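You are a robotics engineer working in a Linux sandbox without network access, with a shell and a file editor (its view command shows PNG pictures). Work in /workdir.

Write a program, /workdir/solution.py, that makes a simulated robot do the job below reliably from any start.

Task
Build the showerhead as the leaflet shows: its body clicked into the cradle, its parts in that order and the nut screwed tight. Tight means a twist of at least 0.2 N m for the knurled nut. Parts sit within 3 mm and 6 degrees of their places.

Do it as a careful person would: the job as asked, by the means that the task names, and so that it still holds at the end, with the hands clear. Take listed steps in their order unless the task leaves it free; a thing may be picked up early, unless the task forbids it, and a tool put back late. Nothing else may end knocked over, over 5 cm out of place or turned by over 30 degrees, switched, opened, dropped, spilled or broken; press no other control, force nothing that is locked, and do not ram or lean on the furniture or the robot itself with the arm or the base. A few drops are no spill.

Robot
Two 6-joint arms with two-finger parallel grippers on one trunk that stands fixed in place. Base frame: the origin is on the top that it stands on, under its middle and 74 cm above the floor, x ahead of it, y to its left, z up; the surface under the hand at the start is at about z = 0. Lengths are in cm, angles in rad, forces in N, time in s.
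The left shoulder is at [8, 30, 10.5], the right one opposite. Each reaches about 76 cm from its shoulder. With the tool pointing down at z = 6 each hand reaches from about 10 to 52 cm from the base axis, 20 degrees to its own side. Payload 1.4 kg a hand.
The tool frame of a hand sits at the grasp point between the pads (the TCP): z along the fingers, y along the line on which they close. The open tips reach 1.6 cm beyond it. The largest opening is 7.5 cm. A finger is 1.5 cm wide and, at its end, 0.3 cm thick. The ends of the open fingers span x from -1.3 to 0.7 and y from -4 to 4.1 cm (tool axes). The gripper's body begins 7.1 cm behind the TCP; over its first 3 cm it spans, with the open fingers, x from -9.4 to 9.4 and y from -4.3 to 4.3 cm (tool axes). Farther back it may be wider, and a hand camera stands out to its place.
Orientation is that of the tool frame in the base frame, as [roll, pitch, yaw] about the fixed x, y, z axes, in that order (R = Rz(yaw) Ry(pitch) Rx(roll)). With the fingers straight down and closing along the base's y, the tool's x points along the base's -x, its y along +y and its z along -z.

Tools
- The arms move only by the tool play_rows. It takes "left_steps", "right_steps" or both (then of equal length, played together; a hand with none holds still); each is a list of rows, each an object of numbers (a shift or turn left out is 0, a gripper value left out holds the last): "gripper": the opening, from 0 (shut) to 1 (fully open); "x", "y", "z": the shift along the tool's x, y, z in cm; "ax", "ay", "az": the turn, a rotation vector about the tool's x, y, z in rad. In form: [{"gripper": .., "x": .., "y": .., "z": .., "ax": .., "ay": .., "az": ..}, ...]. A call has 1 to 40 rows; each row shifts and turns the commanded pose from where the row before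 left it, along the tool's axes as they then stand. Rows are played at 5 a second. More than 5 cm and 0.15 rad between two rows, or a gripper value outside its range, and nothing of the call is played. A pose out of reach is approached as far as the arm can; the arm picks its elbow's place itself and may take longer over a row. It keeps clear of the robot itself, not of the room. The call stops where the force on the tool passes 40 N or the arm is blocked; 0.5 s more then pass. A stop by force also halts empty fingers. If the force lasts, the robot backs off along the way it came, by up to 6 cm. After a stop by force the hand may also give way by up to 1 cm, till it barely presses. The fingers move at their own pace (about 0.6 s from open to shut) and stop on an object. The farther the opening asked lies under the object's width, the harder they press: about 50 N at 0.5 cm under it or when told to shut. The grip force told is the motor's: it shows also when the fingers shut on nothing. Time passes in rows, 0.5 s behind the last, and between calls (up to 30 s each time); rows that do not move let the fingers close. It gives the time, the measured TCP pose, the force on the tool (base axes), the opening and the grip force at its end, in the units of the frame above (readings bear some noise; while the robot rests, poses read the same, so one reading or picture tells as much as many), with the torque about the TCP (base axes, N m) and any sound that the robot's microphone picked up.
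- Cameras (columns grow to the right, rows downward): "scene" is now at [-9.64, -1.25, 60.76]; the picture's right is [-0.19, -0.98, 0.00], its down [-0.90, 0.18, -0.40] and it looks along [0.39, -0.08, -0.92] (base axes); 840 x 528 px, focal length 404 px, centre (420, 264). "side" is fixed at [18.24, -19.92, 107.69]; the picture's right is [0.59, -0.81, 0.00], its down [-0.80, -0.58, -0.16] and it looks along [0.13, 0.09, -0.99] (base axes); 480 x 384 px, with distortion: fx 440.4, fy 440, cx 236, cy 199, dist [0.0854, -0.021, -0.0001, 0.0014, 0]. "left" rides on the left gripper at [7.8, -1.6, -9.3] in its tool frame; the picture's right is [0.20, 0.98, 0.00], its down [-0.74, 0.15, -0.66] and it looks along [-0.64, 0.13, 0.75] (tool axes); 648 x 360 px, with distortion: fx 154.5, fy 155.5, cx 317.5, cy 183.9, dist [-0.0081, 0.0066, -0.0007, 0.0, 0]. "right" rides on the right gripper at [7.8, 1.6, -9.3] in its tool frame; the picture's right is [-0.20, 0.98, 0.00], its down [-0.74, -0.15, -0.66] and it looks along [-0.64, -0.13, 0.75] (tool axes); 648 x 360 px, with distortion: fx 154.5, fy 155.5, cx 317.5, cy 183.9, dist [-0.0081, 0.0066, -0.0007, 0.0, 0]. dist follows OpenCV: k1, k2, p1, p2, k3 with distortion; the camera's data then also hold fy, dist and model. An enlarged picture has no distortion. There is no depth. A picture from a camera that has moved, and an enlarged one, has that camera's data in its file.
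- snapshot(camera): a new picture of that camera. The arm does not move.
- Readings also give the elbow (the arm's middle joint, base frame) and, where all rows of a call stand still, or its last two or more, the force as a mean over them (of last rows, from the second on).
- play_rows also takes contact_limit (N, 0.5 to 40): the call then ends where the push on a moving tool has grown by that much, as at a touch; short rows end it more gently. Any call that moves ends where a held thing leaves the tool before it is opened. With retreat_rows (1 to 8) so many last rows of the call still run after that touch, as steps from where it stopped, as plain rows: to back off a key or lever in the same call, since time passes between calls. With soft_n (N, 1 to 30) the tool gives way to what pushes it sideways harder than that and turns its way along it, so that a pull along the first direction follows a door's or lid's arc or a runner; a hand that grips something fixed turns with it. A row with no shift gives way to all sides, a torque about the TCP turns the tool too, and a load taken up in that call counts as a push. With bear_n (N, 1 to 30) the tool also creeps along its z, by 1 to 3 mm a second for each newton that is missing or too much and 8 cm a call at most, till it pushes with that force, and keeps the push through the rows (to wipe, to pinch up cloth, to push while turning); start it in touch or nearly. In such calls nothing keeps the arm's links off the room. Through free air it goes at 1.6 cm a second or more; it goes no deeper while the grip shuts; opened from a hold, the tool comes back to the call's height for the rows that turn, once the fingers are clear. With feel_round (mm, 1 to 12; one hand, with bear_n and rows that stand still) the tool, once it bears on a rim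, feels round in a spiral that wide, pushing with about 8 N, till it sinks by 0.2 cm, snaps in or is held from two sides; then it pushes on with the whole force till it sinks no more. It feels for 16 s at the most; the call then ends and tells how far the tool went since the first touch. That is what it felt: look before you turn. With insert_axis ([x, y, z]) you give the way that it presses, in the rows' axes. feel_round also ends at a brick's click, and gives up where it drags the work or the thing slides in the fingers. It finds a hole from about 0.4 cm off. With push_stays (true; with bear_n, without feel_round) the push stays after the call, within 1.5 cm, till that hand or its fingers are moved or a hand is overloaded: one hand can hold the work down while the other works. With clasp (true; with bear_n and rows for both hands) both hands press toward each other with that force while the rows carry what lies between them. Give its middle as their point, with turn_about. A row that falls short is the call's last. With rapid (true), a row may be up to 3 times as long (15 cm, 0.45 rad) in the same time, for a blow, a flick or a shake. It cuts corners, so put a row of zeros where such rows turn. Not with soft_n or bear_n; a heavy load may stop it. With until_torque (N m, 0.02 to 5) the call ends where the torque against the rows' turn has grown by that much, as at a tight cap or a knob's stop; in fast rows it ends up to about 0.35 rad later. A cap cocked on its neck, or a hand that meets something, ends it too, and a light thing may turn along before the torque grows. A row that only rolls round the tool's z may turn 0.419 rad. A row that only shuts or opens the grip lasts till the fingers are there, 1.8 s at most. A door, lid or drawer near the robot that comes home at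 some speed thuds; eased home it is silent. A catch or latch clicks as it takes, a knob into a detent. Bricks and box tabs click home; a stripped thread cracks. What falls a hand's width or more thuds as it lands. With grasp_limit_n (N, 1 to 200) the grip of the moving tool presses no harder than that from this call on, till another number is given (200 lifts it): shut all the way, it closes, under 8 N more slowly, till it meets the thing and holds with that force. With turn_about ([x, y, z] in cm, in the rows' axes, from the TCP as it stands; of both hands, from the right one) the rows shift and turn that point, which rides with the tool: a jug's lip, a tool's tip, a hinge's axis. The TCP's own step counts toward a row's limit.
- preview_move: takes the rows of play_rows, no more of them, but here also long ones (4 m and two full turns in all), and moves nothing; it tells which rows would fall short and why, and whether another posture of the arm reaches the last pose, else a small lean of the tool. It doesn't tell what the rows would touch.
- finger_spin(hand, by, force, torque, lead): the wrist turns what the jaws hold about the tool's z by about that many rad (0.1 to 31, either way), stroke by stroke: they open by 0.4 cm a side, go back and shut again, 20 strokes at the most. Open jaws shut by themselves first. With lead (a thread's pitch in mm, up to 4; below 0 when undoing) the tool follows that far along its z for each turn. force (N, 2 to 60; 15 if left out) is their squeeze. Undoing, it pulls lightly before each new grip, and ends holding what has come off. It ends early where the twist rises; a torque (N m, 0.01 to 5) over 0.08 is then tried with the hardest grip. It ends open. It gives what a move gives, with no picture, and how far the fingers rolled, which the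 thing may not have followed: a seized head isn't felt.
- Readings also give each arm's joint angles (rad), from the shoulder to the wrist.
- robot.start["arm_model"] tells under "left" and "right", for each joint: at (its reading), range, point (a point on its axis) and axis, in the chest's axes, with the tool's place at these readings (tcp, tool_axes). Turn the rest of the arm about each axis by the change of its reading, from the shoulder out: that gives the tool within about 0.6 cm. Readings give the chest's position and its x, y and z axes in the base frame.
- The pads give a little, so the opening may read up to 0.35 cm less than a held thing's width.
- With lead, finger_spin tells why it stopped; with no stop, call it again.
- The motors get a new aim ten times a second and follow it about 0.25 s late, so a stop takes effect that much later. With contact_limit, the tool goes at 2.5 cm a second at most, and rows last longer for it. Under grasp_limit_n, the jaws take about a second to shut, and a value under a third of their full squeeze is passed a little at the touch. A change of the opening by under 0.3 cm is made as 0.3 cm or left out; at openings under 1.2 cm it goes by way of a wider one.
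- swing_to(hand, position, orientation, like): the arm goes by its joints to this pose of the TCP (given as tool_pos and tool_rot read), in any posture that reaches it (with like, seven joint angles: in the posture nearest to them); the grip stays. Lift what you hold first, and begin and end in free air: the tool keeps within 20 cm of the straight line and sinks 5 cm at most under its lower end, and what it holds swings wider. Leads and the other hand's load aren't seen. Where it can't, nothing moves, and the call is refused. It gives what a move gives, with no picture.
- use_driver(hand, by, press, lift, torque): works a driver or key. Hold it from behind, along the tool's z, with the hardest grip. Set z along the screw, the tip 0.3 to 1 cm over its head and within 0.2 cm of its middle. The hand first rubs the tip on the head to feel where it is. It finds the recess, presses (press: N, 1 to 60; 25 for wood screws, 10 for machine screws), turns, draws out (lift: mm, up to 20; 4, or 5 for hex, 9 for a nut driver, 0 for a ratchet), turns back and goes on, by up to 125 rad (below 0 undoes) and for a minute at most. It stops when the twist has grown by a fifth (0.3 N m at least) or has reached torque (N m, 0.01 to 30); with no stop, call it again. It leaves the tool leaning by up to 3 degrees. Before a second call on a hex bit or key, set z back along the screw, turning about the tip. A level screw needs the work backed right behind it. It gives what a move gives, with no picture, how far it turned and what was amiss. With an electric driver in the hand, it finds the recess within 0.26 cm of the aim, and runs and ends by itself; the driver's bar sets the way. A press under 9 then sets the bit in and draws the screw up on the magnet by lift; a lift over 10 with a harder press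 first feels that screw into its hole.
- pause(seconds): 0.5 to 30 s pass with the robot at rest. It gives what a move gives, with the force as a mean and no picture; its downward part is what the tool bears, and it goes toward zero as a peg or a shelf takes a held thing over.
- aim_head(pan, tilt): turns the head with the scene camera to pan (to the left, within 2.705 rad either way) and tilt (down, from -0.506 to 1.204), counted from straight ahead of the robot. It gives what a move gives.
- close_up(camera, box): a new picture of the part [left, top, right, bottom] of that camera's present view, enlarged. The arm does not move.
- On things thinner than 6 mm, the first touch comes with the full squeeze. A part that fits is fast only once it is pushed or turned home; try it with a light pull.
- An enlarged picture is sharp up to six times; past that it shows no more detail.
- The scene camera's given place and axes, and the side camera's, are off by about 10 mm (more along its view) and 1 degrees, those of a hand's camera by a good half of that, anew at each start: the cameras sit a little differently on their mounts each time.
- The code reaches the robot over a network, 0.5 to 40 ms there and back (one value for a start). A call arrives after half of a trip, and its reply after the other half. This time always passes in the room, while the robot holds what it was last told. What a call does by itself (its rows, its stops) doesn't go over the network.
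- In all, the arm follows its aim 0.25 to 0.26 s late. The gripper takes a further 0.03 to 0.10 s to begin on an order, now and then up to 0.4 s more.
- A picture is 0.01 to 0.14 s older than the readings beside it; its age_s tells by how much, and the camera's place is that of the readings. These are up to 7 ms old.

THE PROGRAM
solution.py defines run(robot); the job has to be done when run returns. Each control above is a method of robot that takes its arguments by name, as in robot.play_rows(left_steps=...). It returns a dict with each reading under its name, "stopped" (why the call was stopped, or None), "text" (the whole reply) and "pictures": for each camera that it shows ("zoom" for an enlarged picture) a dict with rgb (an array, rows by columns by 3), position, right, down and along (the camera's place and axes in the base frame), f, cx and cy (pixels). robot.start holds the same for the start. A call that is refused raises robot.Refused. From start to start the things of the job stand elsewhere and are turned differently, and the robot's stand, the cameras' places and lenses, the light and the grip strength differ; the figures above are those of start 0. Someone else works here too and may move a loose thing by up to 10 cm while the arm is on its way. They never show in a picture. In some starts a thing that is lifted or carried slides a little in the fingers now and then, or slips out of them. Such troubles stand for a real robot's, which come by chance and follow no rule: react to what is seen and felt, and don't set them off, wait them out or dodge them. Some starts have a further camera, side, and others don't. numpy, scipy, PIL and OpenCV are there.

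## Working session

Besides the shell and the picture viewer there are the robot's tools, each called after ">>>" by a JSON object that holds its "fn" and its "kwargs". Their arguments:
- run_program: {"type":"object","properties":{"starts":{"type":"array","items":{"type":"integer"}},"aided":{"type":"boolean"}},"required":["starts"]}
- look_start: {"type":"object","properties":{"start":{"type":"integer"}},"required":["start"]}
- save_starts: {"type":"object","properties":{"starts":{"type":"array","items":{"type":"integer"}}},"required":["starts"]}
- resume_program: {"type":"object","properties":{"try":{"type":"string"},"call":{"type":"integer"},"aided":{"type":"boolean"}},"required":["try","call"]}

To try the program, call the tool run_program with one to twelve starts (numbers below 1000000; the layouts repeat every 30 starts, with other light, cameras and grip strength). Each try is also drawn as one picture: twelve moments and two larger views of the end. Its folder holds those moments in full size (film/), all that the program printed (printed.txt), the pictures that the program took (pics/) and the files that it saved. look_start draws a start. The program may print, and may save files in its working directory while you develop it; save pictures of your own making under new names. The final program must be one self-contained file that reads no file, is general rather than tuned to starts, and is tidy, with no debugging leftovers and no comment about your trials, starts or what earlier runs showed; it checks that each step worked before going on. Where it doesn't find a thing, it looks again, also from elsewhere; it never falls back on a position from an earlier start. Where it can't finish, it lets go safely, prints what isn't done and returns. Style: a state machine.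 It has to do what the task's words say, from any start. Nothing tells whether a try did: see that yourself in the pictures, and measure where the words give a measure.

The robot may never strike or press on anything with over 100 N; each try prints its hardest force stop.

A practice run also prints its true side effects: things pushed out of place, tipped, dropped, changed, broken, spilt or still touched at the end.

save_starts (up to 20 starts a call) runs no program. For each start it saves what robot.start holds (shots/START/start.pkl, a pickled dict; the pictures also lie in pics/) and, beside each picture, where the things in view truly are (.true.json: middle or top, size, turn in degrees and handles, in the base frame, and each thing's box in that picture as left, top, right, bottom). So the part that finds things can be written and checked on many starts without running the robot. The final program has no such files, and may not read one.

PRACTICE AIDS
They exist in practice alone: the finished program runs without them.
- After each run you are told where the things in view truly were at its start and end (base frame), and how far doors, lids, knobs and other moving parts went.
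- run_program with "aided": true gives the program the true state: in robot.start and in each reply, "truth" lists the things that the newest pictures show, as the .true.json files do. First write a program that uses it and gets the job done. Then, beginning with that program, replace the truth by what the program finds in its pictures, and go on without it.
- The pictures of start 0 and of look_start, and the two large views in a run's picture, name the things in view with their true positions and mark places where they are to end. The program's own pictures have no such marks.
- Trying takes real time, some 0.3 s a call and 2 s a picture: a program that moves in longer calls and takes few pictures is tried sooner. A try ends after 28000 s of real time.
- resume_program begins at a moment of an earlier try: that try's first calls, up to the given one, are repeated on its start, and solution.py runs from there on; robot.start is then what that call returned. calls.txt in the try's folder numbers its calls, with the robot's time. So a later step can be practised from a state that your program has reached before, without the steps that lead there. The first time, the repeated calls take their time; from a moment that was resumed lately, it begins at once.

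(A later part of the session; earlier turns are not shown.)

```bash
cd /workdir; cat src/40_vision.py src/65_cameras.py
```

```text
# ------------------------------------------------------------------ vision

BENCH_COLOUR = np.array([0.82, 1.0, 0.90])


def ramp(x, zero, one):
    return np.clip((x - zero) / (one - zero), 0, 1)


def tint_of(rgb, tint):
    """How much white-balanced colours are of the named tint, from 0 to 1."""
    r, g, b = np.moveaxis(rgb, -1, 0)
    total = r + g + b + 30
    green, warm, red = (g - 0.6 * r - 0.4 * b) / total, (r - b) / total, (r - g) / total
    if tint == "bench":
        return ramp(green, 0.014, 0.032) * ramp(abs(warm + 0.03), 0.12, 0.07)
    if tint == "wood":
        return ramp(red, 0.01, 0.04) * ramp(warm, 0.05, 0.1)
    if tint == "orange":
        return ramp(red, 0.1, 0.15)
    if tint == "blue":
        return ramp(warm, -0.09, -0.16)
    if tint == "gold":
        return ramp((g - b) / total, 0.14, 0.21) * ramp(red, 0.17, 0.13)
    neutral = ramp(green, 0.032, 0.014) * ramp(abs(warm), 0.11, 0.07)
    if tint == "dark":
        return neutral * ramp(total, 330, 240)
    others = {"metal": "gold", "paper": "wood"}
    return np.maximum(neutral, tint_of(rgb, others[tint])) if tint in others else neutral


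# Colour differences that mark a tint's edge whatever the shadows do.
EDGE_SIGNALS = {"wood": (1, -1, 0), "orange": (1, -1, 0), "blue": (-0.5, -0.5, 1), "gold": (0.5, 0.5, -1)}


def white_balance(picture):
    """Channel gains that give the bench its known colour."""
    rgb = cv2.blur(picture["rgb"], (5, 5))[::3, ::3].reshape(-1, 3).astype(np.float32) + 1
    rgb = rgb[(rgb[:, 1] > 60) & (rgb[:, 1] < 235)]
    chroma = rgb / rgb[:, 1:2]
    bench = chroma[chroma[:, 0] + chroma[:, 2] < 1.84]
    for _ in range(3):
        colour = np.median(bench if len(bench) else [BENCH_COLOUR], 0)
        bench = chroma[norm(chroma - colour) < 0.05]
    return (BENCH_COLOUR / colour).astype(np.float32)


@dataclass
class Fit:
    """A thing's pose as one picture shows it."""
    pose: np.ndarray
    share: float  # of its visible outline that was found
    information: np.ndarray  # on small motions in the thing's frame, without the prior


class View:
    """An undistorted picture and the camera's pose in the world."""

    def __init__(self, picture, camera, gains):
        self.rgb = cv2.GaussianBlur(picture["rgb"].astype(np.float32), (0, 0), 0.8) * gains
        self.camera, self.f = camera, picture["f"]
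        self.centre = np.array([picture["cx"], picture["cy"]]) - 0.5
        self.open = np.ones(self.rgb.shape[:2], np.float32)

    def project(self, points):
        local = apply(inv(self.camera), points)
        pixels = self.centre + self.f * local[..., :2] / np.maximum(local[..., 2:], 1.0)
        return np.where(local[..., 2:] > 1.0, pixels, -1e4)

    def scale(self, point):
        """Pixels to the centimetre at a point."""
        return self.f / max(apply(inv(self.camera), point)[2], 1.0)

    def sample(self, image, pixels):
        pixels = np.atleast_2d(np.clip(pixels, -1e4, 1e4).astype(np.float32))
        return cv2.remap(image, pixels.reshape(len(pixels), -1, 2), None, cv2.INTER_LINEAR).reshape(
            pixels.shape[:-1] + image.shape[2:])

    def hide(self, balls, margin=0.0):
        """Leave out what lies behind the hull of these spheres (x, y, z, radius)."""
        depth = apply(inv(self.camera), balls[:, :3])[:, 2]
        ahead = depth > np.maximum(1.2 * balls[:, 3], 1.0)
        if ahead.any():
            radii = self.f * (balls[ahead, 3] + margin) / depth[ahead]
            rims = self.project(balls[ahead, :3])[:, None] + radii[:, None, None] * ring(1.0)[:, :2]
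            cv2.fillConvexPoly(self.open, cv2.convexHull(rims.reshape(-1, 2).astype(np.int32)), 0)

    def tinted(self, points, tint, unseen=0.0):
        """The tint at world points; unseen where they are hidden or out of the picture."""
        pixels = self.project(points)
        seen = self.sample(self.open, pixels)
        return seen * tint_of(self.sample(self.rgb, pixels), tint) + (1 - seen) * unseen

    def spot(self, thing, centre, reach, yaws=(0.0,), z=0.0, count=3):
        """The best matches (score, pose) of a level thing within reach of centre."""
        layers = thing.layers()
        size = max(norm(points).max() for *_, points in layers)
        cell = 0.25 if size < 10 else 0.5
        border, half = int(size / cell) + 1, int(reach / cell)
        line = np.arange(-half - border, half + border + 1) * cell
        grid = np.stack(np.meshgrid(line + centre[0], line + centre[1], [z]), -1)[:, :, 0]
        scores = np.ones((len(yaws),) + grid.shape[:2], np.float32)
        for height, tint, points in layers:
            layer = self.tinted(grid + height * UP, tint, 0.6 if tint == "bench" else 0.1).astype(np.float32)
            for score, yaw in zip(scores, yaws):
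                kernel = np.zeros((2 * border + 1,) * 2, np.float32)
                columns, rows = np.rint(points @ rz(yaw)[:2, :2].T / cell).astype(int).T + border
                kernel[rows, columns] = 1
                score *= cv2.filter2D(layer, -1, kernel / kernel.sum())
        inner = np.s_[border:-border, border:-border]
        grid, best, turn = grid[inner], scores.max(0)[inner], scores.argmax(0)[inner]
        matches = []
        for _ in range(count):
            at = np.unravel_index(best.argmax(), best.shape)
            matches.append((float(best[at]), flat(*grid[at][:2], yaws[turn[at]], z)))
            best[norm(grid - grid[at]) < max(size, 3.0)] = 0
        return matches

    def _seek_edges(self, pixels, normals, reach, tint):
        """How far along each normal the tint's edge lies; NaN where there is none."""
        gap, steps = 6, int(2 * reach) + 1
        line = np.arange(-steps - gap, steps + gap + 1) / 2
        where = pixels[:, None] + line[:, None] * normals[:, None]
        colours, seen = self.sample(self.rgb, where), self.sample(self.open, where) > 0.99
        change = colours[:, gap - 1:-gap - 1] - colours[:, gap + 1:1 - gap]
        slope = change @ np.float32(EDGE_SIGNALS[tint]) if tint in EDGE_SIGNALS else norm(change)
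        inside = tint_of(colours, tint)
        before, behind = inside[:, :-2 * gap], inside[:, 2 * gap:]
        worth = np.sqrt(np.maximum(slope, 0)) * before * (1.2 - behind) * (slope > 2.5) * (before > 0.4)
        worth *= seen[:, :-2 * gap] * seen[:, 2 * gap:] * np.exp(-0.5 * (line[gap:-gap] / reach) ** 2)
        peaks = worth[:, 1:-1] * (slope[:, 1:-1] >= slope[:, :-2]) * (slope[:, 1:-1] > slope[:, 2:])
        rows, at = np.arange(len(pixels)), peaks.argmax(1)
        a, b, c = (slope[rows, at + i] for i in range(3))
        offsets = (at + 1 - steps + 0.5 * (a - c) / np.minimum(a - 2 * b + c, -1e-6)) / 2
        return np.where(peaks[rows, at] > 0, offsets, np.nan), behind[rows, at + 1] < 0.6

    def fit(self, thing, guess, spread, reach, frame=None):
        """Fits a thing's outline. spread is the guess's doubt (shift and turn, in frame or
        else in the thing's own), reach how far off (cm) the edges are first looked for."""
        frame = guess if frame is None else frame
        motion, prior = np.zeros(6), np.diag(1 / np.maximum(spread, 1e-5) ** 2)

        def moved(x):
            return frame @ nudge(x) @ inv(frame) @ guess

        for shrink in (1, 0.7, 0.45, 0.3, 0.15, 0.1):
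            T = moved(motion)
            span = np.clip(reach * shrink * self.scale(T[:3, 3]), 2.5, 60)
            found = []
            for points, along, out, tint in thing.outline(apply(inv(T), self.camera[:3, 3])):
                pixels, ahead, outside = (self.project(apply(T, points + 0.01 * d)) for d in (0, along, out))
                normals = unit(ahead - pixels)[:, ::-1] * (-1, 1)
                normals *= np.sign(((outside - pixels) * normals).sum(1))[:, None]
                found.append((points, pixels, normals, *self._seek_edges(pixels, normals, span, tint)))
            points, pixels, normals, offsets, clean = map(np.concatenate, zip(*found))
            hit = np.isfinite(offsets)
            errors, J = jacobian(lambda x: ((self.project(apply(moved(x), points)) - pixels)
                                            * normals).sum(1)[hit] - offsets[hit], motion)
            step, tolerance = np.zeros(6), max(0.6, span / 5)
            for widen in (3, 2, 1, 1, 1):
                misfit = (errors + J @ step) / (tolerance * widen)
                weighted = J.T * np.where(clean[hit], 1, 0.4) / (2 * tolerance * (1 + misfit ** 2)) ** 2
                step = -np.linalg.solve(weighted @ J + prior, weighted @ errors + prior @ motion)
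            motion = motion + step
        close = abs(errors + J @ step) < max(1.2, 0.05 * self.scale(T[:3, 3]))
        visible = max((self.sample(self.open, pixels) > 0.99).sum(), 0.3 * len(hit))
        return Fit(moved(motion), (close * np.where(clean[hit], 1, 0.7)).sum() / visible, weighted @ J)

    def roughness(self, points):
        """Fine contrast along paths of close points, relative to their brightness."""
        grey = self.sample(self.rgb, self.project(points)).mean(-1)
        return np.median(abs(grey - cv2.blur(grey, (9, 1)))) / (grey.mean() + 1)

    def handle_yaw(self, T, turns):
        """The turn about z that lays the body's handle on its bright streak, and the score."""
        start, end, height, radius = BODY.HANDLE
        x = np.linspace(start + 2, end - 3, 16)[:, None, None]
        scores = []
        for turn in turns:
            turned = T @ flat(0, 0, turn)
            eye = apply(inv(turned), self.camera[:3, 3]) - height * UP
            slant = np.arctan2(eye[1], eye[2])
            angles = slant / 2 + np.linspace(-0.65, 0.65, 7)
            streak = radius * np.c_[0 * angles, np.sin(angles), np.cos(angles)]
            beside = np.outer([-2.4, -1.8, 1.8, 2.4], [0, np.cos(slant), -np.sin(slant)])
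            on, off = (self.tinted(apply(turned, x * (1, 0, 0) + height * UP + offsets), "grey", 0.4).mean()
                       for offsets in (streak, beside))
            scores.append(on * (1 - off))
        scores = np.array(scores)
        best = (scores > 0.93 * scores.max()) & (abs(wrap(turns - turns[scores.argmax()])) < 0.2)
        return np.angle(np.exp(1j * turns[best]).sum()), scores.max()


# ----------------------------------------------------------------- cameras

@dataclass
class Sighting:
    """The cradle as one picture shows it."""
    state: tuple  # what the camera's pose follows from
    relative: np.ndarray  # the cradle's pose in the camera's frame
    weight: np.ndarray  # turns its misfit into standard deviations

    @classmethod
    def of(cls, state, view, fit, unsteadiness):
        """unsteadiness is the part of the camera's shift and turn that no model explains."""
        relative = inv(view.camera) @ fit.pose
        _, J = jacobian(lambda x: unnudge(inv(relative) @ nudge(x) @ relative), np.zeros(6))
        doubt = np.linalg.inv(fit.information + 1e-3 * np.eye(6)) + J * np.repeat(unsteadiness, 3) ** 2 @ J.T
        return cls(state, relative, np.linalg.inv(np.linalg.cholesky(doubt)))

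    def misfit(self, camera, cradle):
        return self.weight @ unnudge(inv(self.relative) @ inv(camera) @ cradle)


def adjust(misfits, prior, spread):
    """Robust least squares. misfits(x) has a row for each sighting; gives x and its covariance."""
    x = np.zeros(len(prior))
    for tolerance in (1e3, 30, 10, 5, 5, 5):
        errors, J = jacobian(lambda x: misfits(prior + x * spread), x, 1e-4)
        weights = 1 / (1 + (norm(errors) / tolerance) ** 2)
        errors, J = (errors * weights[:, None]).ravel(), (J * weights[:, None, None]).reshape(-1, len(x))
        covariance = np.linalg.inv(J.T @ J + np.eye(len(x)))
        x = x - covariance @ (J.T @ errors + x)
    return prior + x * spread, covariance * np.outer(spread, spread)


def given_pose(picture):
    axes = np.stack([picture["right"], picture["down"], picture["along"]], 1)
    return pose(Rotation.from_matrix(axes).as_matrix(), picture["position"])


class Camera:
    """Takes enlarged pictures of places in the world."""

    MASK_MARGIN = 0.0

    def __init__(self, rig, name):
        picture = rig.robot.start["pictures"][name]
        self.rig, self.name = rig, name
        self.size = np.array(picture["rgb"].shape[1::-1])
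        self.f, self.centre = picture["f"], np.array([picture["cx"], picture["cy"]])
        self.gains = white_balance(picture)

    def pixels(self, camera, points):
        local = apply(inv(camera), points)
        return self.centre + self.f * local[..., :2] / np.maximum(local[..., 2:], 1.0)

    def picture(self, box):
        return self.rig.call("close_up", camera=self.name, box=[int(edge) for edge in box])["pictures"]["zoom"]

    def look(self, points=None):
        """A view that takes in these points, or all there is; the robot's own parts are left out."""
        box = (0, 0, *self.size)
        if points is not None:
            pixels = self.pixels(self.pose, points)
            low = np.clip(pixels.min(0) - 6, 0, self.size - 40)
            box = (*low, *np.clip(pixels.max(0) + 6, low + 40, self.size))
        picture = self.picture(box)
        self.note(given_pose(picture))
        view = View(picture, self.pose, self.gains)
        for balls in [MAST, MAST_FOOT] + [group for arm in self.rig.arms for group in arm.balls()]:
            view.hide(balls, self.MASK_MARGIN)
        return view

    def look_round(self, T, radius, height):
        return self.look(apply(shift(*T[:3, 3]), np.r_[ring(radius), ring(radius, height)]))

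    def sight_cradle(self, guess, doubt):
        """Finds the cradle's board within doubt (cm) of a guess."""
        view = self.look(apply(guess, corners(CRADLE.LO - (doubt + 1, doubt + 1, 0), CRADLE.HI + doubt + 1)))
        _, T = view.spot(CRADLE, guess[:2, 3], doubt, heading(guess) + np.linspace(-0.03, 0.03, 9) * doubt, count=1)[0]
        return view, view.fit(CRADLE, T, [2, 2, 2, 0.1, 0.1, 0.1], 1.2)


class Head(Camera):
    """The scene camera."""

    MASK_MARGIN = 0.3
    PIVOT = np.array([-14.0, 0.0, 61.0])

    def __init__(self, rig):
        super().__init__(rig, "scene")
        self.given, self.seat = given_pose(rig.robot.start["pictures"]["scene"]), np.zeros(6)

    @property
    def pose(self):
        return self.given @ nudge(self.seat)

    def note(self, given):
        self.given = given

    def turn(self, pan, tilt):
        self.rig.call("aim_head", pan=float(np.clip(pan, -2.7, 2.7)), tilt=float(np.clip(tilt, -0.5, 1.2)))
        return self.look()

    def face(self, point, pan=0.0, tilt=0.0):
        x, y, z = point - self.PIVOT
        return self.turn(np.arctan2(y, x) + pan, np.arctan2(-z, np.hypot(x, y)) + tilt)

    def calibrate(self, cradle):
        """Learns how the camera sits from views of the cradle, and gives the cradle's pose."""
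        sightings = []
        for pan, tilt in ((0, 0), (0.8, 0), (-0.8, 0), (0.4, -0.25), (-0.4, -0.25)):
            self.face(apply(cradle, (CRADLE.MIDDLE, 0, 0)), pan, tilt)
            view, fit = self.sight_cradle(cradle, 4.0)
            if fit.share > 0.5:
                sightings.append(Sighting.of((self.given,), view, fit, (0.03, 0.0007)))
        if len(sightings) < 3:
            raise Setback("the head camera does not see the cradle well")
        x, _ = adjust(lambda x: np.array([s.misfit(s.state[0] @ nudge(x[:6]), flat(*x[6:])) for s in sightings]),
                      np.r_[np.zeros(6), cradle[:2, 3], heading(cradle)],
                      np.array([0.8, 0.8, 1.5, 0.02, 0.02, 0.02, 10, 10, 1]))
        self.seat = x[:6]
        return flat(*x[6:])


class HandCamera(Camera):
    """The camera on a gripper. Its views of the cradle teach the arm's true model."""

    MASK_MARGIN = 0.12
    UNSTEADINESS = (0.035, 0.001)

    def __init__(self, rig, arm):
        super().__init__(rig, arm.hand)
        self.arm, self.sightings = arm, []
        self.covariance = np.diag(arm.SPREAD ** 2)
        rig.call("pause", seconds=1.5)
        self.mount = inv(arm.read_pose(arm.reply)) @ given_pose(self.picture((0, 0, *self.size)))

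    def pose_at(self, angles, slack, errors):
        return self.arm.true_pose(angles, slack, errors) @ self.mount @ nudge(errors[self.arm.SEAT])

    @property
    def pose(self):
        return self.pose_at(self.arm.angles, self.arm.slack, self.arm.errors)

    def note(self, given):
        self.arm.observe(given @ inv(self.mount))

    def learn(self, view, fit, cradle):
        arm = self.arm
        self.sightings.append(Sighting.of((arm.angles, arm.slack), view, fit, self.UNSTEADINESS))
        angles, slack = map(np.array, zip(*(s.state for s in self.sightings)))
        arm.errors, self.covariance = adjust(
            lambda errors: np.array([s.misfit(camera, cradle) for s, camera
                                     in zip(self.sightings, self.pose_at(angles, slack, errors))]),
            arm.PRIOR, arm.SPREAD)

    def cradle_here(self, cradle, hidden):
        """The cradle's pose as the arm's model has it just here; hidden are spheres in the way."""
        view = self.look(apply(cradle, corners(CRADLE.LO - 1, CRADLE.HI + 1)))
        for balls in hidden:
            view.hide(balls, 0.2)
        fit = view.fit(CRADLE, cradle, [0.1, 0.1, 0.1, 0.003, 0.003, 0.003], 0.5, cradle @ shift(z=8))
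        return fit.pose if fit.share > 0.4 else cradle

    def lookouts(self, cradle, count=4000):
        """Joint angles from which the whole cradle shows, clear of the fingers."""
        arm, random = self.arm, np.random.default_rng(1)
        middle = apply(cradle, (CRADLE.MIDDLE, 0, 0))
        places = middle + random.uniform((-14, -14, 10), (14, 14, 20), (count, 3))
        yaw, tilt, roll = random.uniform((-1.7, -0.4, -0.45), (1.7, 0.7, 0.45), (count, 3)).T
        bearing = np.arctan2(*(middle - arm.origin)[1::-1])
        angles = arm.true_inverse(pose(rz(bearing) @ ry(-tilt) @ rx(roll) @ rz(yaw) @ DOWN, places))
        angles = angles[arm.room(angles) > 0.12]
        cameras = self.pose_at(angles, 0.0, arm.errors)
        pixels = self.pixels(cameras, corners(CRADLE.LO, CRADLE.HI) @ cradle[:3, :3].T + cradle[:3, 3]) / self.size
        framed = ((pixels > (0.12, 0.06)) & (pixels < (0.88, 0.66))).all((1, 2))
        return angles[framed & (norm(cameras[:, :3, 3] - middle) < 30)]

    def most_telling(self, lookouts):
        """The index of the lookout whose view would teach most."""
        errors = self.arm.errors
        here = inv(self.pose_at(lookouts, 0.0, errors))
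        _, J = jacobian(lambda x: unnudge(here @ self.pose_at(lookouts, 0.0, x)), errors)
        J = J / np.repeat(self.UNSTEADINESS, 3)[:, None] / 2
        return np.linalg.slogdet(np.eye(6) + J @ self.covariance @ J.swapaxes(1, 2))[1].argmax()
```

```bash
cd /workdir; cat src/70_survey.py; cat dev/hooks.py dev/x2.py dev/mk.py dev/sy.sh dev/lib.py dev/world.py
```

```text
# ---------------------------------------------------------- finding things

def cloud(T, points):
    """Points in frame T as spheres without size."""
    return np.c_[apply(T, points), np.zeros(len(points))]


def mesh_contrast(view, T):
    """High for the strainer's mesh, low for the filter's smooth face."""
    return view.roughness(apply(T, np.array([ring(radius, 0.8, 300) for radius in (1.3, 1.6, 1.9)])))


class Survey:
    """Finds the cradle, the leaflet, the wall and the loose parts."""

    PATCH = 16.0
    MESH = 0.02

    def __init__(self, rig, room):
        self.rig, self.room, self.head = rig, room, Head(rig)
        self.cells = self.unseen = np.zeros((0, 3))

    def panorama(self):
        return [self.head.turn(pan, 1.1) for pan in (0, -1.2, 1.2)]

    def best_in(self, views, thing, reach, yaws):
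        score, T = max((view.spot(thing, (30, 0), reach, yaws, count=1)[0] for view in views), key=lambda m: m[0])
        if score < 0.4:
            raise Setback(f"the {thing.name} is not in sight")
        return T

    def find_cradle(self):
        cradle = self.head.calibrate(self.best_in(self.panorama(), CRADLE, 40, np.arange(24) * PI / 24))
        self.head.face(apply(cradle, (CRADLE.MIDDLE, 0, 0)))
        view = self.head.look(apply(cradle, corners(CRADLE.LO - 2, CRADLE.HI + 4)))

        def pegs(T):
            spots = [np.c_[annulus(0, 1.1) + (CRADLE.PEG, y), np.full(len(annulus(0, 1.1)), 2.6)]
                     for y in (-CRADLE.PEG, CRADLE.PEG)]
            grey = view.sample(view.rgb, view.project(apply(T, np.array(spots)))).mean(-1)
            return (grey.std(1) / grey.mean(1)).min()

        self.room.places[CRADLE] = max(cradle, cradle @ flat(2 * CRADLE.MIDDLE, 0, PI), key=pegs)

    def find_leaflet(self):
        """Finds the leaflet's stand, and the wall where the bench ends behind it."""
        views, cradle = self.panorama(), self.room.places[CRADLE]
        stand = self.best_in(views, LEAFLET, 55, np.arange(72) * PI / 36)
        self.head.face(stand[:3, 3])
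        view = self.head.look(apply(stand, corners((-25, -14, 0), (25, 0, 13))))
        stand = self.room.places[LEAFLET] = view.fit(LEAFLET, stand, [1.5, 1.5, 0, 0, 0, 0.08], 2.0).pose
        behind = cradle if apply(inv(cradle), stand[:3, 3])[1] > 0 else cradle @ flat(0, 0, PI)
        back = apply(inv(behind) @ stand, [(-21, LEAFLET.BACK, 0), (21, LEAFLET.BACK, 0)])[:, 1].max()
        strips = np.stack(np.meshgrid(np.arange(-60, 60.0), back + np.arange(0, 10, 0.5), [0]), -1)[:, :, 0]
        bench = np.max([view.tinted(apply(behind, strips), "bench") for view in views], 0).mean(1)
        wall = back + 0.5 * (bench > 0.5 * bench[0]).sum()
        self.room.walls = [solid(behind, [(0, -1, 0)], [(0, wall, 0)])]
        cells = np.insert(patch(-25, 90, -75, 75, 4.0), 2, 0, 1)
        within = cdist(cells, [arm.origin for arm in self.rig.arms]).min(1) < 80
        self.cells = cells[within & (self.room.walls[0].distance(cells) > 0)
                           & (solids_of(LEAFLET, stand)[0].distance(cells) > 0)]
        green = self.cells[np.max([view.tinted(self.cells[:, None] + ring(1.0), "bench").min(1) for view in views], 0) > 0.5]
        inside = Delaunay(green[:, :2]).find_simplex(self.cells[:, None, :2] + ring(4.0)[:, :2]) >= 0
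        self.cells, self.room.bench = self.cells[inside.any(1)], self.cells[inside.all(1)]

    def mask(self, view, sought):
        """Leaves out the fixtures and the known parts other than the one that is sought."""
        view.hide(cloud(self.room.places[LEAFLET], [LEAFLET.face(x, z) for x in (-21, 21) for z in (0, 26.5)]))
        for arm in self.rig.arms:
            view.hide(cloud(shift(*arm.origin[:2]), corners(*BASE_PLATE)), 0.3)
            view.hide(np.array([[*arm.origin[:2], z, 4.0] for z in (3, 11)]))
        for part in set(STEPS) & set(self.room.places) - {sought}:
            for balls in balls_of(part):
                view.hide(placed(self.room.places[part], balls))
        return view

    def examine(self, camera, part, guess):
        """A close look at what may be a part: how sure it is, and the part's pose."""
        view = self.mask(camera.look_round(guess, part.radius + 2.5, part.height), part)
        score, T = view.spot(part, guess[:2, 3], 1.5, z=guess[2, 3], count=1)[0]
        fit = view.fit(part, T, [0.5, 0.5, 0.15, 0.005, 0.005, 0], 0.7)
        T = flat(*fit.pose[:2, 3], heading(guess), fit.pose[2, 3])
        if part in (STRAINER, FILTER) and (mesh_contrast(view, T) > self.MESH) != (part is STRAINER):
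            score = 0.0
        return np.sqrt(score) * fit.share, T

    def aim_handle(self, camera, T, span):
        """The body's pose with its handle's direction found within span of the guess."""
        view = camera.look(apply(T, np.r_[ring(BODY.radius), ring(21.0, 2.0, 60)[abs(wrap(np.arange(60) * PI / 30)) < span + 0.2]]))
        turn, score = view.handle_yaw(T, np.arange(-span, span, 0.01))
        return score, T @ flat(0, 0, turn)

    def scan(self, camera, parts, centre, reach):
        """Looks for parts near a place, notes those it finds and gives the view."""
        view = camera.look_round(shift(*centre[:2]), 1.4 * reach + 5, 5.0)
        for part in parts:
            for score, guess in self.mask(view, part).spot(part, centre, reach):
                if score > 0.2:
                    sureness, T = self.examine(camera, part, guess)
                    if sureness > 0.55 and part is BODY:
                        sureness, T = self.aim_handle(camera, T, PI)
                        sureness += 0.2
                    if sureness > 0.55:
                        self.room.places[part] = T
                        break
        return view

    def missing(self, parts):
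        return [part for part in parts if part not in self.room.places]

    def sweep(self, parts):
        """Scans patch after patch of the bench that has not been seen yet."""
        left = self.unseen
        while len(left) and self.missing(parts):
            near = abs(left[:, None, :2] - left[None, :, :2]).max(-1) <= self.PATCH
            best = (near.sum(1) / (30 + norm(left - self.room.places[CRADLE][:3, 3]))).argmax()
            self.head.face(left[best])
            view = self.scan(self.head, self.missing(parts), left[best], self.PATCH + 2)
            around = view.project(self.unseen[:, None] + ring(4.0, count=6))
            seen = ((view.sample(view.open, around) > 0.5).all(1)
                    & (abs(self.unseen - left[best]).max(1) <= self.PATCH))
            self.unseen, left = self.unseen[~seen], left[~near[best]]

    def search(self, parts):
        """Finds parts anywhere, with the arms moved aside this way and that."""
        self.unseen = self.cells
        for attempt in range(4):
            if not self.missing(parts) or not len(self.unseen):
                break
            if attempt:
                for arm in self.rig.arms:
                    self.stand_aside(arm, self.unseen)
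            self.sweep(parts)

    def relocate(self, camera, part, last):
        """Whether a part shows at or near its last place."""
        self.room.places.pop(part, None)
        self.scan(camera, [part], last[:3, 3], 12.0)
        return part in self.room.places

    def locate(self, part):
        """Whether the head finds a loose part, near its last place or anywhere."""
        last = self.room.places.get(part)
        if last is not None:
            self.head.face(last[:3, 3])
            if not self.relocate(self.head, part, last):
                for arm in self.rig.arms:
                    self.stand_aside(arm, last[:3, 3] + np.r_[ring(4.0), ring(10.0)])
                self.relocate(self.head, part, last)
        self.search([part])
        return part in self.room.places

    def stand_aside(self, arm, points):
        """Parks an arm where it hides and overhangs as few of these points as it can."""
        postures = np.array([(swivel, lift, elbow, min(-0.2, -0.3 - lift - elbow), 0, 0)
                             for swivel in np.linspace(-2.4, 2.4, 25)
                             for lift in (-0.7, -0.35, 0, 0.3) for elbow in (-0.5, -0.15, 0.2, 0.5)])
        gaps = self.room.clearance(arm, postures, arm.FULL_OPENING, self.room.obstacles(arm), clutter=BODY.TIP)
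        compact = norm((arm.forward(postures)[:, :3, 3] - arm.origin)[:, :2]) < 38
        postures = postures[compact & (gaps > self.room.MARGIN + 0.5)]
        balls = np.concatenate(link_balls(*arm.chain(postures)[:4]) + [
            placed(arm.forward(postures), np.r_[GRIPPER, [(0, 0, -2, 4)]])], 1)
        eye = self.head.pose[:3, 3]
        growth = eye[2] / np.maximum(eye[2] - balls[..., 2:3], 5)
        shadows = (balls - np.r_[eye, 0]) * growth + np.r_[eye, 0]
        costs = np.array([(cdist(shadow[:, :2], points[:, :2]) < shadow[:, 3:] + 3).any(0).mean()
                          + 0.5 * (cdist(above[:, :2], points[:, :2]) < above[:, 3:] + 8).any(0).mean()
                          for shadow, above in zip(shadows, balls)])
        costs += 0.0003 * norm((postures - arm.angles) * self.room.LEVERS)
        for posture in postures[costs.argsort()[:3]]:
            try:
                return arm.travel(self.room.route(arm, posture, arm.opening))
            except Setback:
                continue

    def park(self, arm):
        """Takes an arm away from the work."""
        cradle = self.room.places[CRADLE][:3, 3]
        work = self.cells[(norm(self.cells - cradle) < 30) | (abs(self.cells[:, 1]) < 20) & (self.cells[:, 0] < 35)]
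        loose = [T[:3, 3] + ring(5.0) for thing, T in self.room.places.items() if thing in STEPS]
        self.stand_aside(arm, np.concatenate([work] + loose))




# ------------------------------------------------------------- dev hooks
import pickle, time, traceback
np.set_printoptions(precision=2,suppress=True,linewidth=200)
class Rec:
    def __init__(s,robot): s.r=robot; s.log=[('start',{},{k:v for k,v in robot.start.items() if k!='pictures'})]; s.start=robot.start; s.Refused=robot.Refused; s.truth={}; s.npic=0; s.clock=0
    def __getattr__(s,n):
        def f(**k):
            r=getattr(s.r,n)(**k)
            e={a:b for a,b in r.items() if a!='pictures'}; s.clock=r.get('clock',s.clock)
            for t in r.get('truth') or []: s.truth[t['name'].split()[-1]]=t
            s.log.append((n,k,e)); return r
        return f
    def save(s): pickle.dump(s.log,open('log.pkl','wb')); pickle.dump(VIEWS,open('views.pkl','wb'))
REC=None; VIEWS=[]
def say(*a): print('[%d %.0f]'%(len(REC.log)-1,REC.clock),*a,file=open('say.txt','a'),flush=True)
def true_pose_of(part):
    t=REC.truth.get(part.name)
    if t is None: return None
    c=np.array(t['centre'],float); yaw=np.radians(t.get('yaw',0))
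    if part is BODY: c[:2]-=7.6*np.array([np.cos(yaw),np.sin(yaw)])
    return flat(c[0],c[1],yaw,t['foot_top_z'][0])
def versus(part,T):
    P=true_pose_of(part)
    if P is None: return '%s'%T[:3,3]
    return '%s err %s'%(T[:3,3],T[:3,3]-P[:3,3])+(' yaw %.1f'%np.degrees(wrap(heading(T)-heading(P))) if part is BODY else '')+(' tilt %s'%REC.truth[part.name].get('tilt') if REC.truth[part.name].get('tilt') else '')
def spy(cls,name,after):
    old=getattr(cls,name)
    def new(*a,**k):
        r=old(*a,**k); after(r,*a,**k); return r
    setattr(cls,name,new)
def _look(v,cam,*a,**k):
    VIEWS.append(dict(call=len(REC.log)-1,cam=cam.name,camera=v.camera,gains=cam.gains,open=np.packbits(v.open>.5),shape=v.open.shape,truth=REC.log[-1][2].get('truth'))); v.call=len(REC.log)-1
spy(Camera,'look',_look)
def _examine(r,self,camera,part,guess): say('  examine',camera.name,part.name,'%.2f'%r[0],versus(part,r[1]))
spy(Survey,'examine',_examine)
spy(Survey,'aim_handle',lambda r,self,camera,T,span:say('  handle',camera.name,'%.2f'%r[0],versus(BODY,r[1])))
_mc=mesh_contrast
def mesh_contrast(view,T):
    r=_mc(view,T); P=[norm(T[:2,3]-true_pose_of(p)[:2,3]) if true_pose_of(p) is not None else 99 for p in (STRAINER,FILTER)]
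    say('  mesh %.4f'%r,'is',('strainer','filter')[int(np.argmin(P))] if min(P)<2 else '-','scale %.0f'%view.scale(T[:3,3])); return r
spy(Camera,'sight_cradle',lambda r,cam,guess,doubt:say('  sight',cam.name,'%.2f'%r[1].share,(lambda d:(d[:3],np.degrees(d[3:])))(unnudge(inv(guess)@r[1].pose))))
spy(Survey,'stand_aside',lambda r,self,arm,p:say('  aside',arm.hand,arm.angles))
spy(Head,'calibrate',lambda r,self,c:say('head seat',self.seat[:3],np.degrees(self.seat[3:]),'cradle',r[:2,3],'%.1f'%np.degrees(heading(r))))
def run(robot):
    global REC
    REC=Rec(robot); t=time.time()
    try: go(REC)
    except Exception: say(traceback.format_exc()); print('CRASH')
    finally: REC.save(); say('wall %.0f cpu %.0f'%(time.time()-t,time.process_time()))
JOB=None
def peek():
    """fresh truth from the head, wherever it looks"""
    if 'truth' in REC.start: JOB.rig.call('close_up',camera=JOB.arm.hand,box=[0,0,648,360])
for _n in State:
    if _n is not State.DONE:
        def _w(n):
            old=getattr(Job,n)
            def new(self):
                say('==',n[3:].upper(),self.part.name)
                try: return old(self)
                except Setback as e: say('!! SETBACK',e); raise
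            setattr(Job,n,new)
        _w('on_'+_n.name.lower())
_fit=View.fit
def _f(self,thing,guess,spread,reach,frame=None):
    r=_fit(self,thing,guess,spread,reach,frame); VIEWS[-1].setdefault('fits',[]).append((thing.name,guess,r.pose,r.share,spread,reach,frame)); return r
View.fit=_f
def _grip(r,self):
    P=self.part_pose(); g=apply(inv(self.arm.pose),P[:3,3])
    say('  grip',np.array([f[3] for f in VIEWS[-1]['fits']]),'w',self.arm.opening,'in tool',g,'lean %.1f'%np.degrees(lean(P)),versus(self.part,P))
spy(Job,'regard_grip',_grip)
spy(Job,'true_up',lambda r,self:say('  trueup %.2f'%VIEWS[-1]['fits'][-1][3],apply(inv(self.cradle)@self.hold.place,[0,0,8])-[0,0,8]))
spy(Job,'take_up',lambda r,self,h,d:say('  hold',h.arm.hand,'cost %.1f'%h.cost,'tilt %.2f'%np.arctan2(-h.grip[2,0],-h.grip[2,2]),h.arm.true_inverse(h.tool(5))))
def _settle(r,self,T,tol=.06,tries=9):
    e=self.offset(T)[0]
    if norm(e[:3])>tol or norm(e[3:])>.02: say('  settle left',e[:3],'%.3f'%norm(e[3:]))
spy(Arm,'settle',_settle)
spy(Arm,'bear',lambda r,self,T,F:say('  bear',F,'h %.2f'%JOB.height(),'xy',apply(inv(JOB.hold.place),JOB.part_pose()[:3,3])[:2],'F',self.reply[self.hand+'_force'],JOB.rig.sounds[-1:] if 'heard' in self.reply['text'] else ''))
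def _line(r,self,T,step=.8,turn_step=.08,**k):
    if turn_step==.12 and (self.twist>.2 or abs(JOB.turned%3)<.2): say('  turn %.1f'%JOB.turned,'twist',self.twist,'lag %.0f'%((self.aim-self.angles)[5]*1e3),'w',self.opening,'h %.2f'%JOB.height())
spy(Arm,'line',_line)
spy(Room,'route',lambda r,self,arm,*a,**k:len(r)>1 and say('  route',arm.hand,[tuple(arm.forward(x)[:3,3].round().astype(int).tolist()) for x in r]))
def _learn(r,self,view,fit,cradle):
    if len(self.sightings)==9: say('  calib',self.name,np.array([norm(s.misfit(self.pose_at(*s.state,self.arm.errors),cradle)) for s in self.sightings]).round(1),((self.arm.errors-self.arm.PRIOR)/self.arm.SPREAD).round(1))
spy(HandCamera,'learn',_learn)
_next=Job.next_part
def _np(self):
    peek(); say('  DONE',self.part.name,versus(self.part,self.cradle@shift(z=self.part.seat)))
    st={k:v for k,v in dict(places={k.name:v for k,v in self.room.places.items()},walls=[(w.normals,w.offsets) for w in self.room.walls],bench=self.room.bench,cells=self.survey.cells,seat=self.survey.head.seat,errors=[a.errors for a in self.rig.arms],mounts=[self.cameras[a].mount for a in self.rig.arms],gains=[self.cameras[a].gains for a in self.rig.arms]+[self.survey.head.gains]).items()}
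    pickle.dump(st,open('state_%s.pkl'%self.part.name,'wb')); return _next(self)
Job.next_part=_np
def go(robot):
    global JOB
    JOB=Job(robot); JOB.run()
"""mk.py [experiment.py]: src + hooks + experiment -> solution.py; without arguments the clean program"""
import sys,glob
src=''.join(open(f).read() for f in sorted(glob.glob('/workdir/src/*.py'))).rstrip()+'\n'
if len(sys.argv)>1: src+=open('/workdir/dev/hooks.py').read()+''.join(open(f).read() for f in sys.argv[1:])
compile(src,'solution.py','exec'); open('/workdir/solution.py','w').write(src); print(len(src.split('\n')),'lines')
#!/bin/bash
# sy.sh run start [grep -v pattern]
f=$(ls -d /workdir/runs/$(printf %03d $1)_start$2)/say.txt
grep -v -E "${3:-^\$}" $f | cut -c1-${W:-170}
import glob,sys
sys.path.insert(0,'/workdir/dev')
from sv import *
for f in sorted(glob.glob('/workdir/src/*.py')): exec(compile(open(f).read(),f,'exec'))
np.set_printoptions(precision=2,suppress=True,linewidth=200)
def overlay(v,items,scale=1):
    im=np.clip(v.rgb*(.5+.5*v.open[...,None]),0,255).astype(np.uint8)[:,:,::-1].copy()
    if scale!=1: im=cv2.resize(im,None,fx=scale,fy=scale)
    for th,T in items:
        for P,*_ in th.outline(apply(inv(T),v.camera[:3,3])):
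            for a in v.project(apply(T,P)):
                if abs(a).max()<5000: cv2.circle(im,tuple(int(round(x)) for x in ((a+.5)*scale-.5)*8),9,(255,0,255),-1,cv2.LINE_AA,3)
    return im
def sheet(ims,out,cols,w):
    H=max(int(i.shape[0]*w/i.shape[1]) for i in ims); S=np.zeros((H*((len(ims)+cols-1)//cols),w*cols,3),np.uint8)
    for k,i in enumerate(ims):
        i=cv2.resize(i,(w,int(i.shape[0]*w/i.shape[1])),interpolation=cv2.INTER_AREA); S[k//cols*H:k//cols*H+i.shape[0],k%cols*w:k%cols*w+w]=i
    cv2.imwrite(out,S)
import json,os
def rundir(r,s=None): return glob.glob(f'/workdir/runs/{int(r):03d}_start{"*" if s is None else s}')[0]
_V={}
def views_of(run):
    if run not in _V:
        _V[run]={v['call']:v for v in pickle.load(open(run+'/views.pkl','rb'))}
        calls=[i for i,e in enumerate(pickle.load(open(run+'/log.pkl','rb'))) if e[0]=='close_up']
        files=sorted(glob.glob(run+'/pics/*_zoom.png'),key=lambda f:int(os.path.basename(f).split('_')[0]))
        for c,f in zip(calls[::-1],files[::-1]):
            if c in _V[run]: _V[run][c]['file']=f[:-4]
    return _V[run]
def load_view(run,call):
    m=views_of(run)[call]; f=m['file']; p=json.load(open(f+'.json')); p['rgb']=cv2.imread(f+'.png')[:,:,::-1].copy()
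    v=View(p,m['camera'],m['gains']); v.open=np.unpackbits(m['open'])[:np.prod(m['shape'])].reshape(m['shape']).astype(np.float32)
    v.truth={t['name'].split()[-1]:t for t in m['truth'] or []}; v.name=m['cam']; v.call=call; return v
def true_pose(t):
    c=np.array(t['centre'],float); yaw=np.radians(t.get('yaw',0))
    if 'body' in t['name']: c[:2]-=7.6*np.array([np.cos(yaw),np.sin(yaw)])
    return flat(c[0],c[1],yaw,t['foot_top_z'][0])
def label(im,t): cv2.putText(im,str(t),(5,int(im.shape[1]/16)),0,im.shape[1]/500,(0,0,255),2); return im
def dots(im,v,P,c=(0,0,255)):
    for a in v.project(P).reshape(-1,2):
        if abs(a).max()<5000: cv2.circle(im,tuple(int(round(x*8)) for x in a),12,c,-1,cv2.LINE_AA,3)
    return im
"""offline world of a layout, from the truth and the sweeps"""
from lib import *
LAY=pickle.load(open('/workdir/tmp/lay.pkl','rb'))
class FakeRobot:
    def __init__(s,start): s.start=start
def world(s):
    rig=Rig(FakeRobot(pickle.load(open(f'/workdir/shots/{s}/start.pkl','rb')))); room=Room(rig.arms); L=LAY[s]; T=L['T']
    leaf=true_pose(T['leaflet']); C=L['C']
    if apply(inv(C),leaf[:3,3])[1]<0: C=C@flat(2*CRADLE.MIDDLE,0,PI)
    room.places={CRADLE:C,LEAFLET:leaf}|{p:true_pose(T[p.name]) for p in STEPS}
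    room.walls=[solid(C,[(0,-1,0)],[(0,50,0)])]; room.bench=apply(C,np.insert(patch(-55,70,-36,46,4.),2,0,1))
    holds=Holds(room); holds.arms=rig.arms
    return rig,room,holds
def tilt_of(g): return np.arctan2(-g[2,0],-g[2,2])
```

```bash
cd /workdir; W=150 dev/sy.sh 28 1 'examine scene|sight|mesh|aside|LOCATE|CHOOSE|route|trueup' | sed -n '/PICK rotor/,$p' | tail -n 110
```

```text
[435 553] == PICK rotor
[438 559]   examine left rotor 0.85 [48.89 32.79  0.3 ] err [ 0.09 -0.01  0.3 ]
[441 561]   examine left rotor 0.89 [48.9  32.83  0.32] err [0.1  0.03 0.32]
[446 567]   grip [0.96 0.98 0.96 0.98] w 5.47 in tool [ 0.24 -0.06  1.78] lean 0.1 [48.87 32.74  0.31] err [0.07 0.04 0.31]
[448 570]   grip [0.98 0.98 0.96 1.  ] w 5.47 in tool [ 0.24 -0.06  1.78] lean 0.9 [48.81 32.74  3.59] err [0.01 0.04 0.39] tilt 1
[448 570] == THREAD rotor
[451 574]   grip [0.98 0.98 1.   0.98] w 5.47 in tool [ 0.25 -0.06  1.78] lean 0.1 [30.86  7.98  9.88] err [-0.14 -0.22  0.08]
[457 579]   grip [0.98 0.97 0.97 0.98] w 5.47 in tool [ 0.25 -0.06  1.78] lean 0.3 [30.93  7.82  8.45] err [-0.07 -0.18  0.05]
[467 588]   grip [1.   0.98 1.   0.98] w 5.47 in tool [ 0.25 -0.06  1.78] lean 0.2 [31.01  7.85  8.52] err [ 0.01 -0.15  0.02]
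[471 592]   grip [0.97 0.97 0.97 0.97] w 5.47 in tool [ 0.25 -0.06  1.78] lean 0.3 [30.91  7.96  7.06] err [ 0.01 -0.14  0.06]
[475 599] == PRESS rotor
[475 599]   hold left cost 2.2 tilt 0.15 [-0.71  0.31  0.12 -0.56 -0.03 -0.07]
[488 614]   bear 4 h 5.61 xy [-0.22  0.  ] F [0.8, -1.0, 7.4] 
[489 616]   bear 8 h 5.52 xy [-0.23 -0.04] F [-1.8, 1.4, 11.7] 
[492 619]   DONE rotor [30.98  7.95  4.7 ] err [-0.02 -0.05  0.  ]
[496 621]   hold left cost 2.5 tilt 0.15 [-1.03  0.15  0.29 -0.45 -0.17 -1.52]
[496 621] == PICK seal
[500 628]   examine left seal 0.70 [22.56  3.91 -0.09] err [-0.04 -0.39 -0.09]
[504 632]   examine left seal 0.35 [22.51  4.01 -0.1 ] err [-0.09 -0.29 -0.1 ]
[509 638]   settle left [-0.14  0.19  0.05] 0.008
[512 641]   grip [0.   0.24 0.31 0.2 ] w 1.29 in tool [ 0.28 -0.    1.82] lean 0.0 [22.55  3.9  -0.08] err [-0.15 -0.4  -0.08]
[514 644]   grip [0.47 0.53 0.58 0.4 ] w 1.29 in tool [0.34 0.07 1.84] lean 1.0 [22.53  3.96  3.63] err [-0.07 -0.34 -0.07] tilt 1
[514 644] == THREAD seal
[518 650]   grip [0.47 0.53 0.5  0.41] w 1.29 in tool [0.34 0.08 1.84] lean 0.2 [30.79  7.82  9.92] err [ 0.09 -0.18  0.02] tilt 1
[528 660]   grip [0.5  0.53 0.58 0.39] w 1.29 in tool [0.34 0.08 1.84] lean 0.3 [31.05  7.89  8.56] err [ 0.15 -0.11 -0.04] tilt 1
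[532 662]   grip [0.45 0.55 0.5  0.39] w 1.29 in tool [0.34 0.08 1.84] lean 0.5 [30.99  7.9   8.52] err [ 0.09 -0.1  -0.08] tilt 1
[535 665]   grip [0.96 0.98 0.96 0.94] w 1.75 in tool [ 0.31 -0.05  1.85] lean 1.0 [30.95  7.78  7.3 ] err [ 0.05 -0.32 -0.  ] tilt 4
[539 672] == PRESS seal
[539 672]   hold left cost 2.2 tilt 0.15 [-0.71  0.31  0.12 -0.56 -0.03 -0.07]
[549 683]   bear 4 h 6.96 xy [-0.11 -0.02] F [-0.8, -0.7, 8.3] 
[550 684]   bear 8 h 6.88 xy [-0.13 -0.01] F [0.8, -0.3, 11.8] 
[551 686]   bear 12 h 6.83 xy [-0.15 -0.03] F [-1.3, 1.1, 14.0] 
[552 687]   bear 16 h 6.30 xy [-0.01 -0.07] F [1.7, -0.6, 18.0] 
[555 690]   DONE seal [30.98  7.95  5.5 ] err [-0.02 -0.05  0.  ]
[562 696]   hold left cost 1.8 tilt 0.30 [-0.43  0.6  -0.32 -0.56 -0.    0.04]
[562 696] == PICK plate
[565 701]   examine left plate 0.86 [46.35 10.83  0.14] err [ 0.15 -0.07  0.14]
[569 705]   examine left plate 0.80 [46.27 10.84  0.16] err [ 0.07 -0.06  0.16]
[576 713]   grip [0.9  0.93 0.74 0.93] w 3.69 in tool [ 0.53 -0.04  2.44] lean 0.4 [46.33 10.77  0.22] err [ 0.13 -0.03  0.22]
[578 716]   grip [0.93 0.93 0.93 0.93] w 3.69 in tool [ 0.56 -0.06  2.4 ] lean 0.9 [46.08 10.84  3.61] err [-0.02 -0.06  0.31] tilt 1
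[578 716] == THREAD plate
[581 720]   grip [0.91 0.92 0.92 0.93] w 3.69 in tool [ 0.56 -0.06  2.39] lean 0.6 [30.7   8.1   9.78] err [-0.   -0.1   0.08] tilt 1
[588 726]   grip [0.91 0.91 0.91 0.91] w 3.69 in tool [ 0.56 -0.06  2.39] lean 0.2 [31.09  7.86  8.62] err [-0.01 -0.14  0.12]
[599 736]   grip [0.89 0.89 0.89 0.9 ] w 3.69 in tool [ 0.56 -0.06  2.39] lean 0.2 [30.99  7.91  8.53] err [-0.01 -0.19  0.13]
[602 739]   grip [0.87 0.87 0.87 0.87] w 3.69 in tool [ 0.56 -0.06  2.39] lean 0.1 [30.94  7.96  7.19] err [-0.06 -0.14  0.09]
[606 745] == PRESS plate
[606 745]   hold left cost 2.2 tilt 0.15 [-0.71  0.31  0.12 -0.56 -0.03 -0.07]
[614 754]   bear 4 h 7.32 xy [-0.25 -0.01] F [2.0, -0.6, 9.5] 
[617 757]   DONE plate [30.98  7.95  5.7 ] err [-0.02 -0.15  0.  ]
[621 758]   hold left cost 2.1 tilt 0.30 [-0.76  0.87 -0.79 -0.37 -0.03 -0.02]
[621 758] == PICK nut
[624 762]   examine left nut 0.75 [41.81 -4.82  0.05] err [ 0.01 -0.12  0.05]
[627 765]   examine left nut 0.69 [41.77 -4.81  0.02] err [-0.03 -0.11  0.02]
[631 769]   grip [0.39 0.45 0.41 0.43] w 2.62 in tool [ 0.43 -0.    2.2 ] lean 0.0 [41.8  -4.81  0.03] err [-0.   -0.11  0.03]
[633 772]   grip [0.37 0.49 0.39 0.45] w 2.62 in tool [ 0.47 -0.05  2.28] lean 1.0 [41.72 -4.88  3.65] err [-0.08 -0.18 -0.15]
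[633 772] == THREAD nut
[636 776]   grip [0.39 0.51 0.6  0.46] w 2.62 in tool [ 0.59 -0.07  2.34] lean 4.6 [30.81  8.1   9.65] err [-0.09 -0.1  -0.25] tilt 1
[640 778]   grip [0.44 0.6  0.47 0.44] w 2.62 in tool [ 0.64 -0.07  2.38] lean 2.6 [30.98  8.    8.46] err [-0.02 -0.1  -0.14] tilt 5
[649 786]   grip [0.44 0.58 0.5  0.43] w 2.62 in tool [ 0.82 -0.08  2.42] lean 5.2 [30.88  7.94  8.4 ] err [-0.12 -0.06 -0.2 ] tilt 8
[660 802] == SCREW nut
[660 802]   hold left cost 3.9 tilt -0.00 [-0.57  0.29  0.14 -0.41 -0.02  1.36]
[678 834]   settle left [0.03 0.11 0.03] 0.011
[682 842]   turn 6.1 twist 0.07 lag -16 w 2.66 h 7.88
[690 857]   settle left [-0.04 -0.01  0.18] 0.012
[694 865]   turn 9.1 twist 0.07 lag -17 w 2.66 h 8.02
[702 880]   settle left [-0.01  0.1   0.05] 0.006
[706 888]   turn 12.0 twist 0.13 lag -17 w 2.62 h 7.87
[760 993]   settle left [0.01 0.04 0.12] 0.010
[766 1003]   turn 27.2 twist 0.08 lag -20 w 2.62 h 7.65
[789 1037]   turn 30.1 twist 0.05 lag -23 w 2.66 h 7.44
[813 1072]   turn 33.1 twist 0.08 lag -17 w 2.62 h 7.44
[823 1089]   settle left [-0.02 -0.01  0.22] 0.014
[838 1109]   turn 36.2 twist 0.11 lag -25 w 2.66 h 7.53
[862 1144]   turn 39.1 twist 0.21 lag -38 w 2.66 h 7.36
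[872 1160]   turn 39.7 twist 0.3 lag -43 w 2.62 h 7.23
[873 1162]   turn 39.8 twist 0.42 lag -56 w 2.62 h 7.24
[874 1163]   turn 39.8 twist 0.48 lag -59 w 2.62 h 7.23
[878 1167]   DONE nut [30.98  7.95  7.3 ] err [-0.02 -0.05  0.  ]
[878 1167] == FINISH nut
[880 1173] wall 2961 cpu 28
```

```bash
cd /workdir; W=170 dev/sy.sh 28 7 'examine scene|sight|mesh' | sed -n '/DONE rotor/,$p' | head -n 30; python - <<'E'
import pickle,numpy as np
L=pickle.load(open('runs/028_start7/log.pkl','rb'))
for i in range(548,556):
    n,k,e=L[i]
    print(i,n,{a:(len(b) if isinstance(b,list) else b) for a,b in k.items()},e.get('left_joint angles'),e.get('left_tool_pos'),e.get('stopped'))
E
```

```text
[464 572]   DONE rotor [31.22 -2.07  4.7 ] err [ 0.22 -0.07  0.  ]
[464 572] == LOCATE seal
[468 577]   aside left [-1.2  -0.35 -0.15 -0.2   0.01  0.  ]
[469 578]   aside right [-0.8   0.31 -0.14 -0.45 -0.    0.01]
[543 615]   aside left [-2.92 -0.23 -0.42  2.03  0.01 -3.14]
[544 620]   aside right [-2.39  0.3  -0.55 -0.18 -0.02 -0.  ]
[551 622] == CHOOSE seal
[551 622]   hold left cost 1.9 tilt 0.15 [ 0.22 -0.15  0.61 -0.66 -0.01 -0.04]
[551 622] == PICK seal
[552 624]   route left [(28, 33, 15), (29, 35, 6)]
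[552 624] !! SETBACK a pose is out of the left arm's reach
[552 624] == RECOVER seal
[552 624] !! SETBACK a pose is out of the left arm's reach
[552 624] == RECOVER seal
[552 624] !! SETBACK a pose is out of the left arm's reach
[552 624] == RECOVER seal
[552 624] !! SETBACK a pose is out of the left arm's reach
[552 624] == RECOVER seal
[552 624] !! SETBACK a pose is out of the left arm's reach
[552 624] == RECOVER seal
[552 624] !! SETBACK a pose is out of the left arm's reach
[552 624] == RECOVER seal
[552 624] !! SETBACK a pose is out of the left arm's reach
[552 624] == RECOVER seal
[552 624] !! SETBACK a pose is out of the left arm's reach
[552 624] == RECOVER seal
[552 624] !! SETBACK a pose is out of the left arm's reach
[552 624] == FINISH seal
[552 624]   route left [(3, 20, 45), (1, 20, 47)]
[552 624]   route left [(5, 20, 45), (3, 19, 47)]
548 aim_head {'pan': 0.5757583175232358, 'tilt': 0.7315104743352757} [-0.237, -0.703, 0.0, 1.059, 1.393, 1.546, 0.002] [16.52, 32.14, 47.13] None
549 close_up {'camera': 'scene', 'box': 4} None None None
550 close_up {'camera': 'scene', 'box': 4} None None None
551 close_up {'camera': 'scene', 'box': 4} None None None
552 play_rows {'left_steps': 2, 'grasp_limit_n': 200} [-0.237, -0.703, 0.0, 1.058, 1.393, 1.546, 0.0] [16.52, 32.14, 47.15] None
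553 play_rows {'right_steps': 2} [-0.237, -0.703, 0.0, 1.058, 1.393, 1.546, 0.0] [16.5, 32.14, 47.17] NoneTraceback (most recent call last):
  File "<stdin>", line 4, in <module>
IndexError: list index out of range
```

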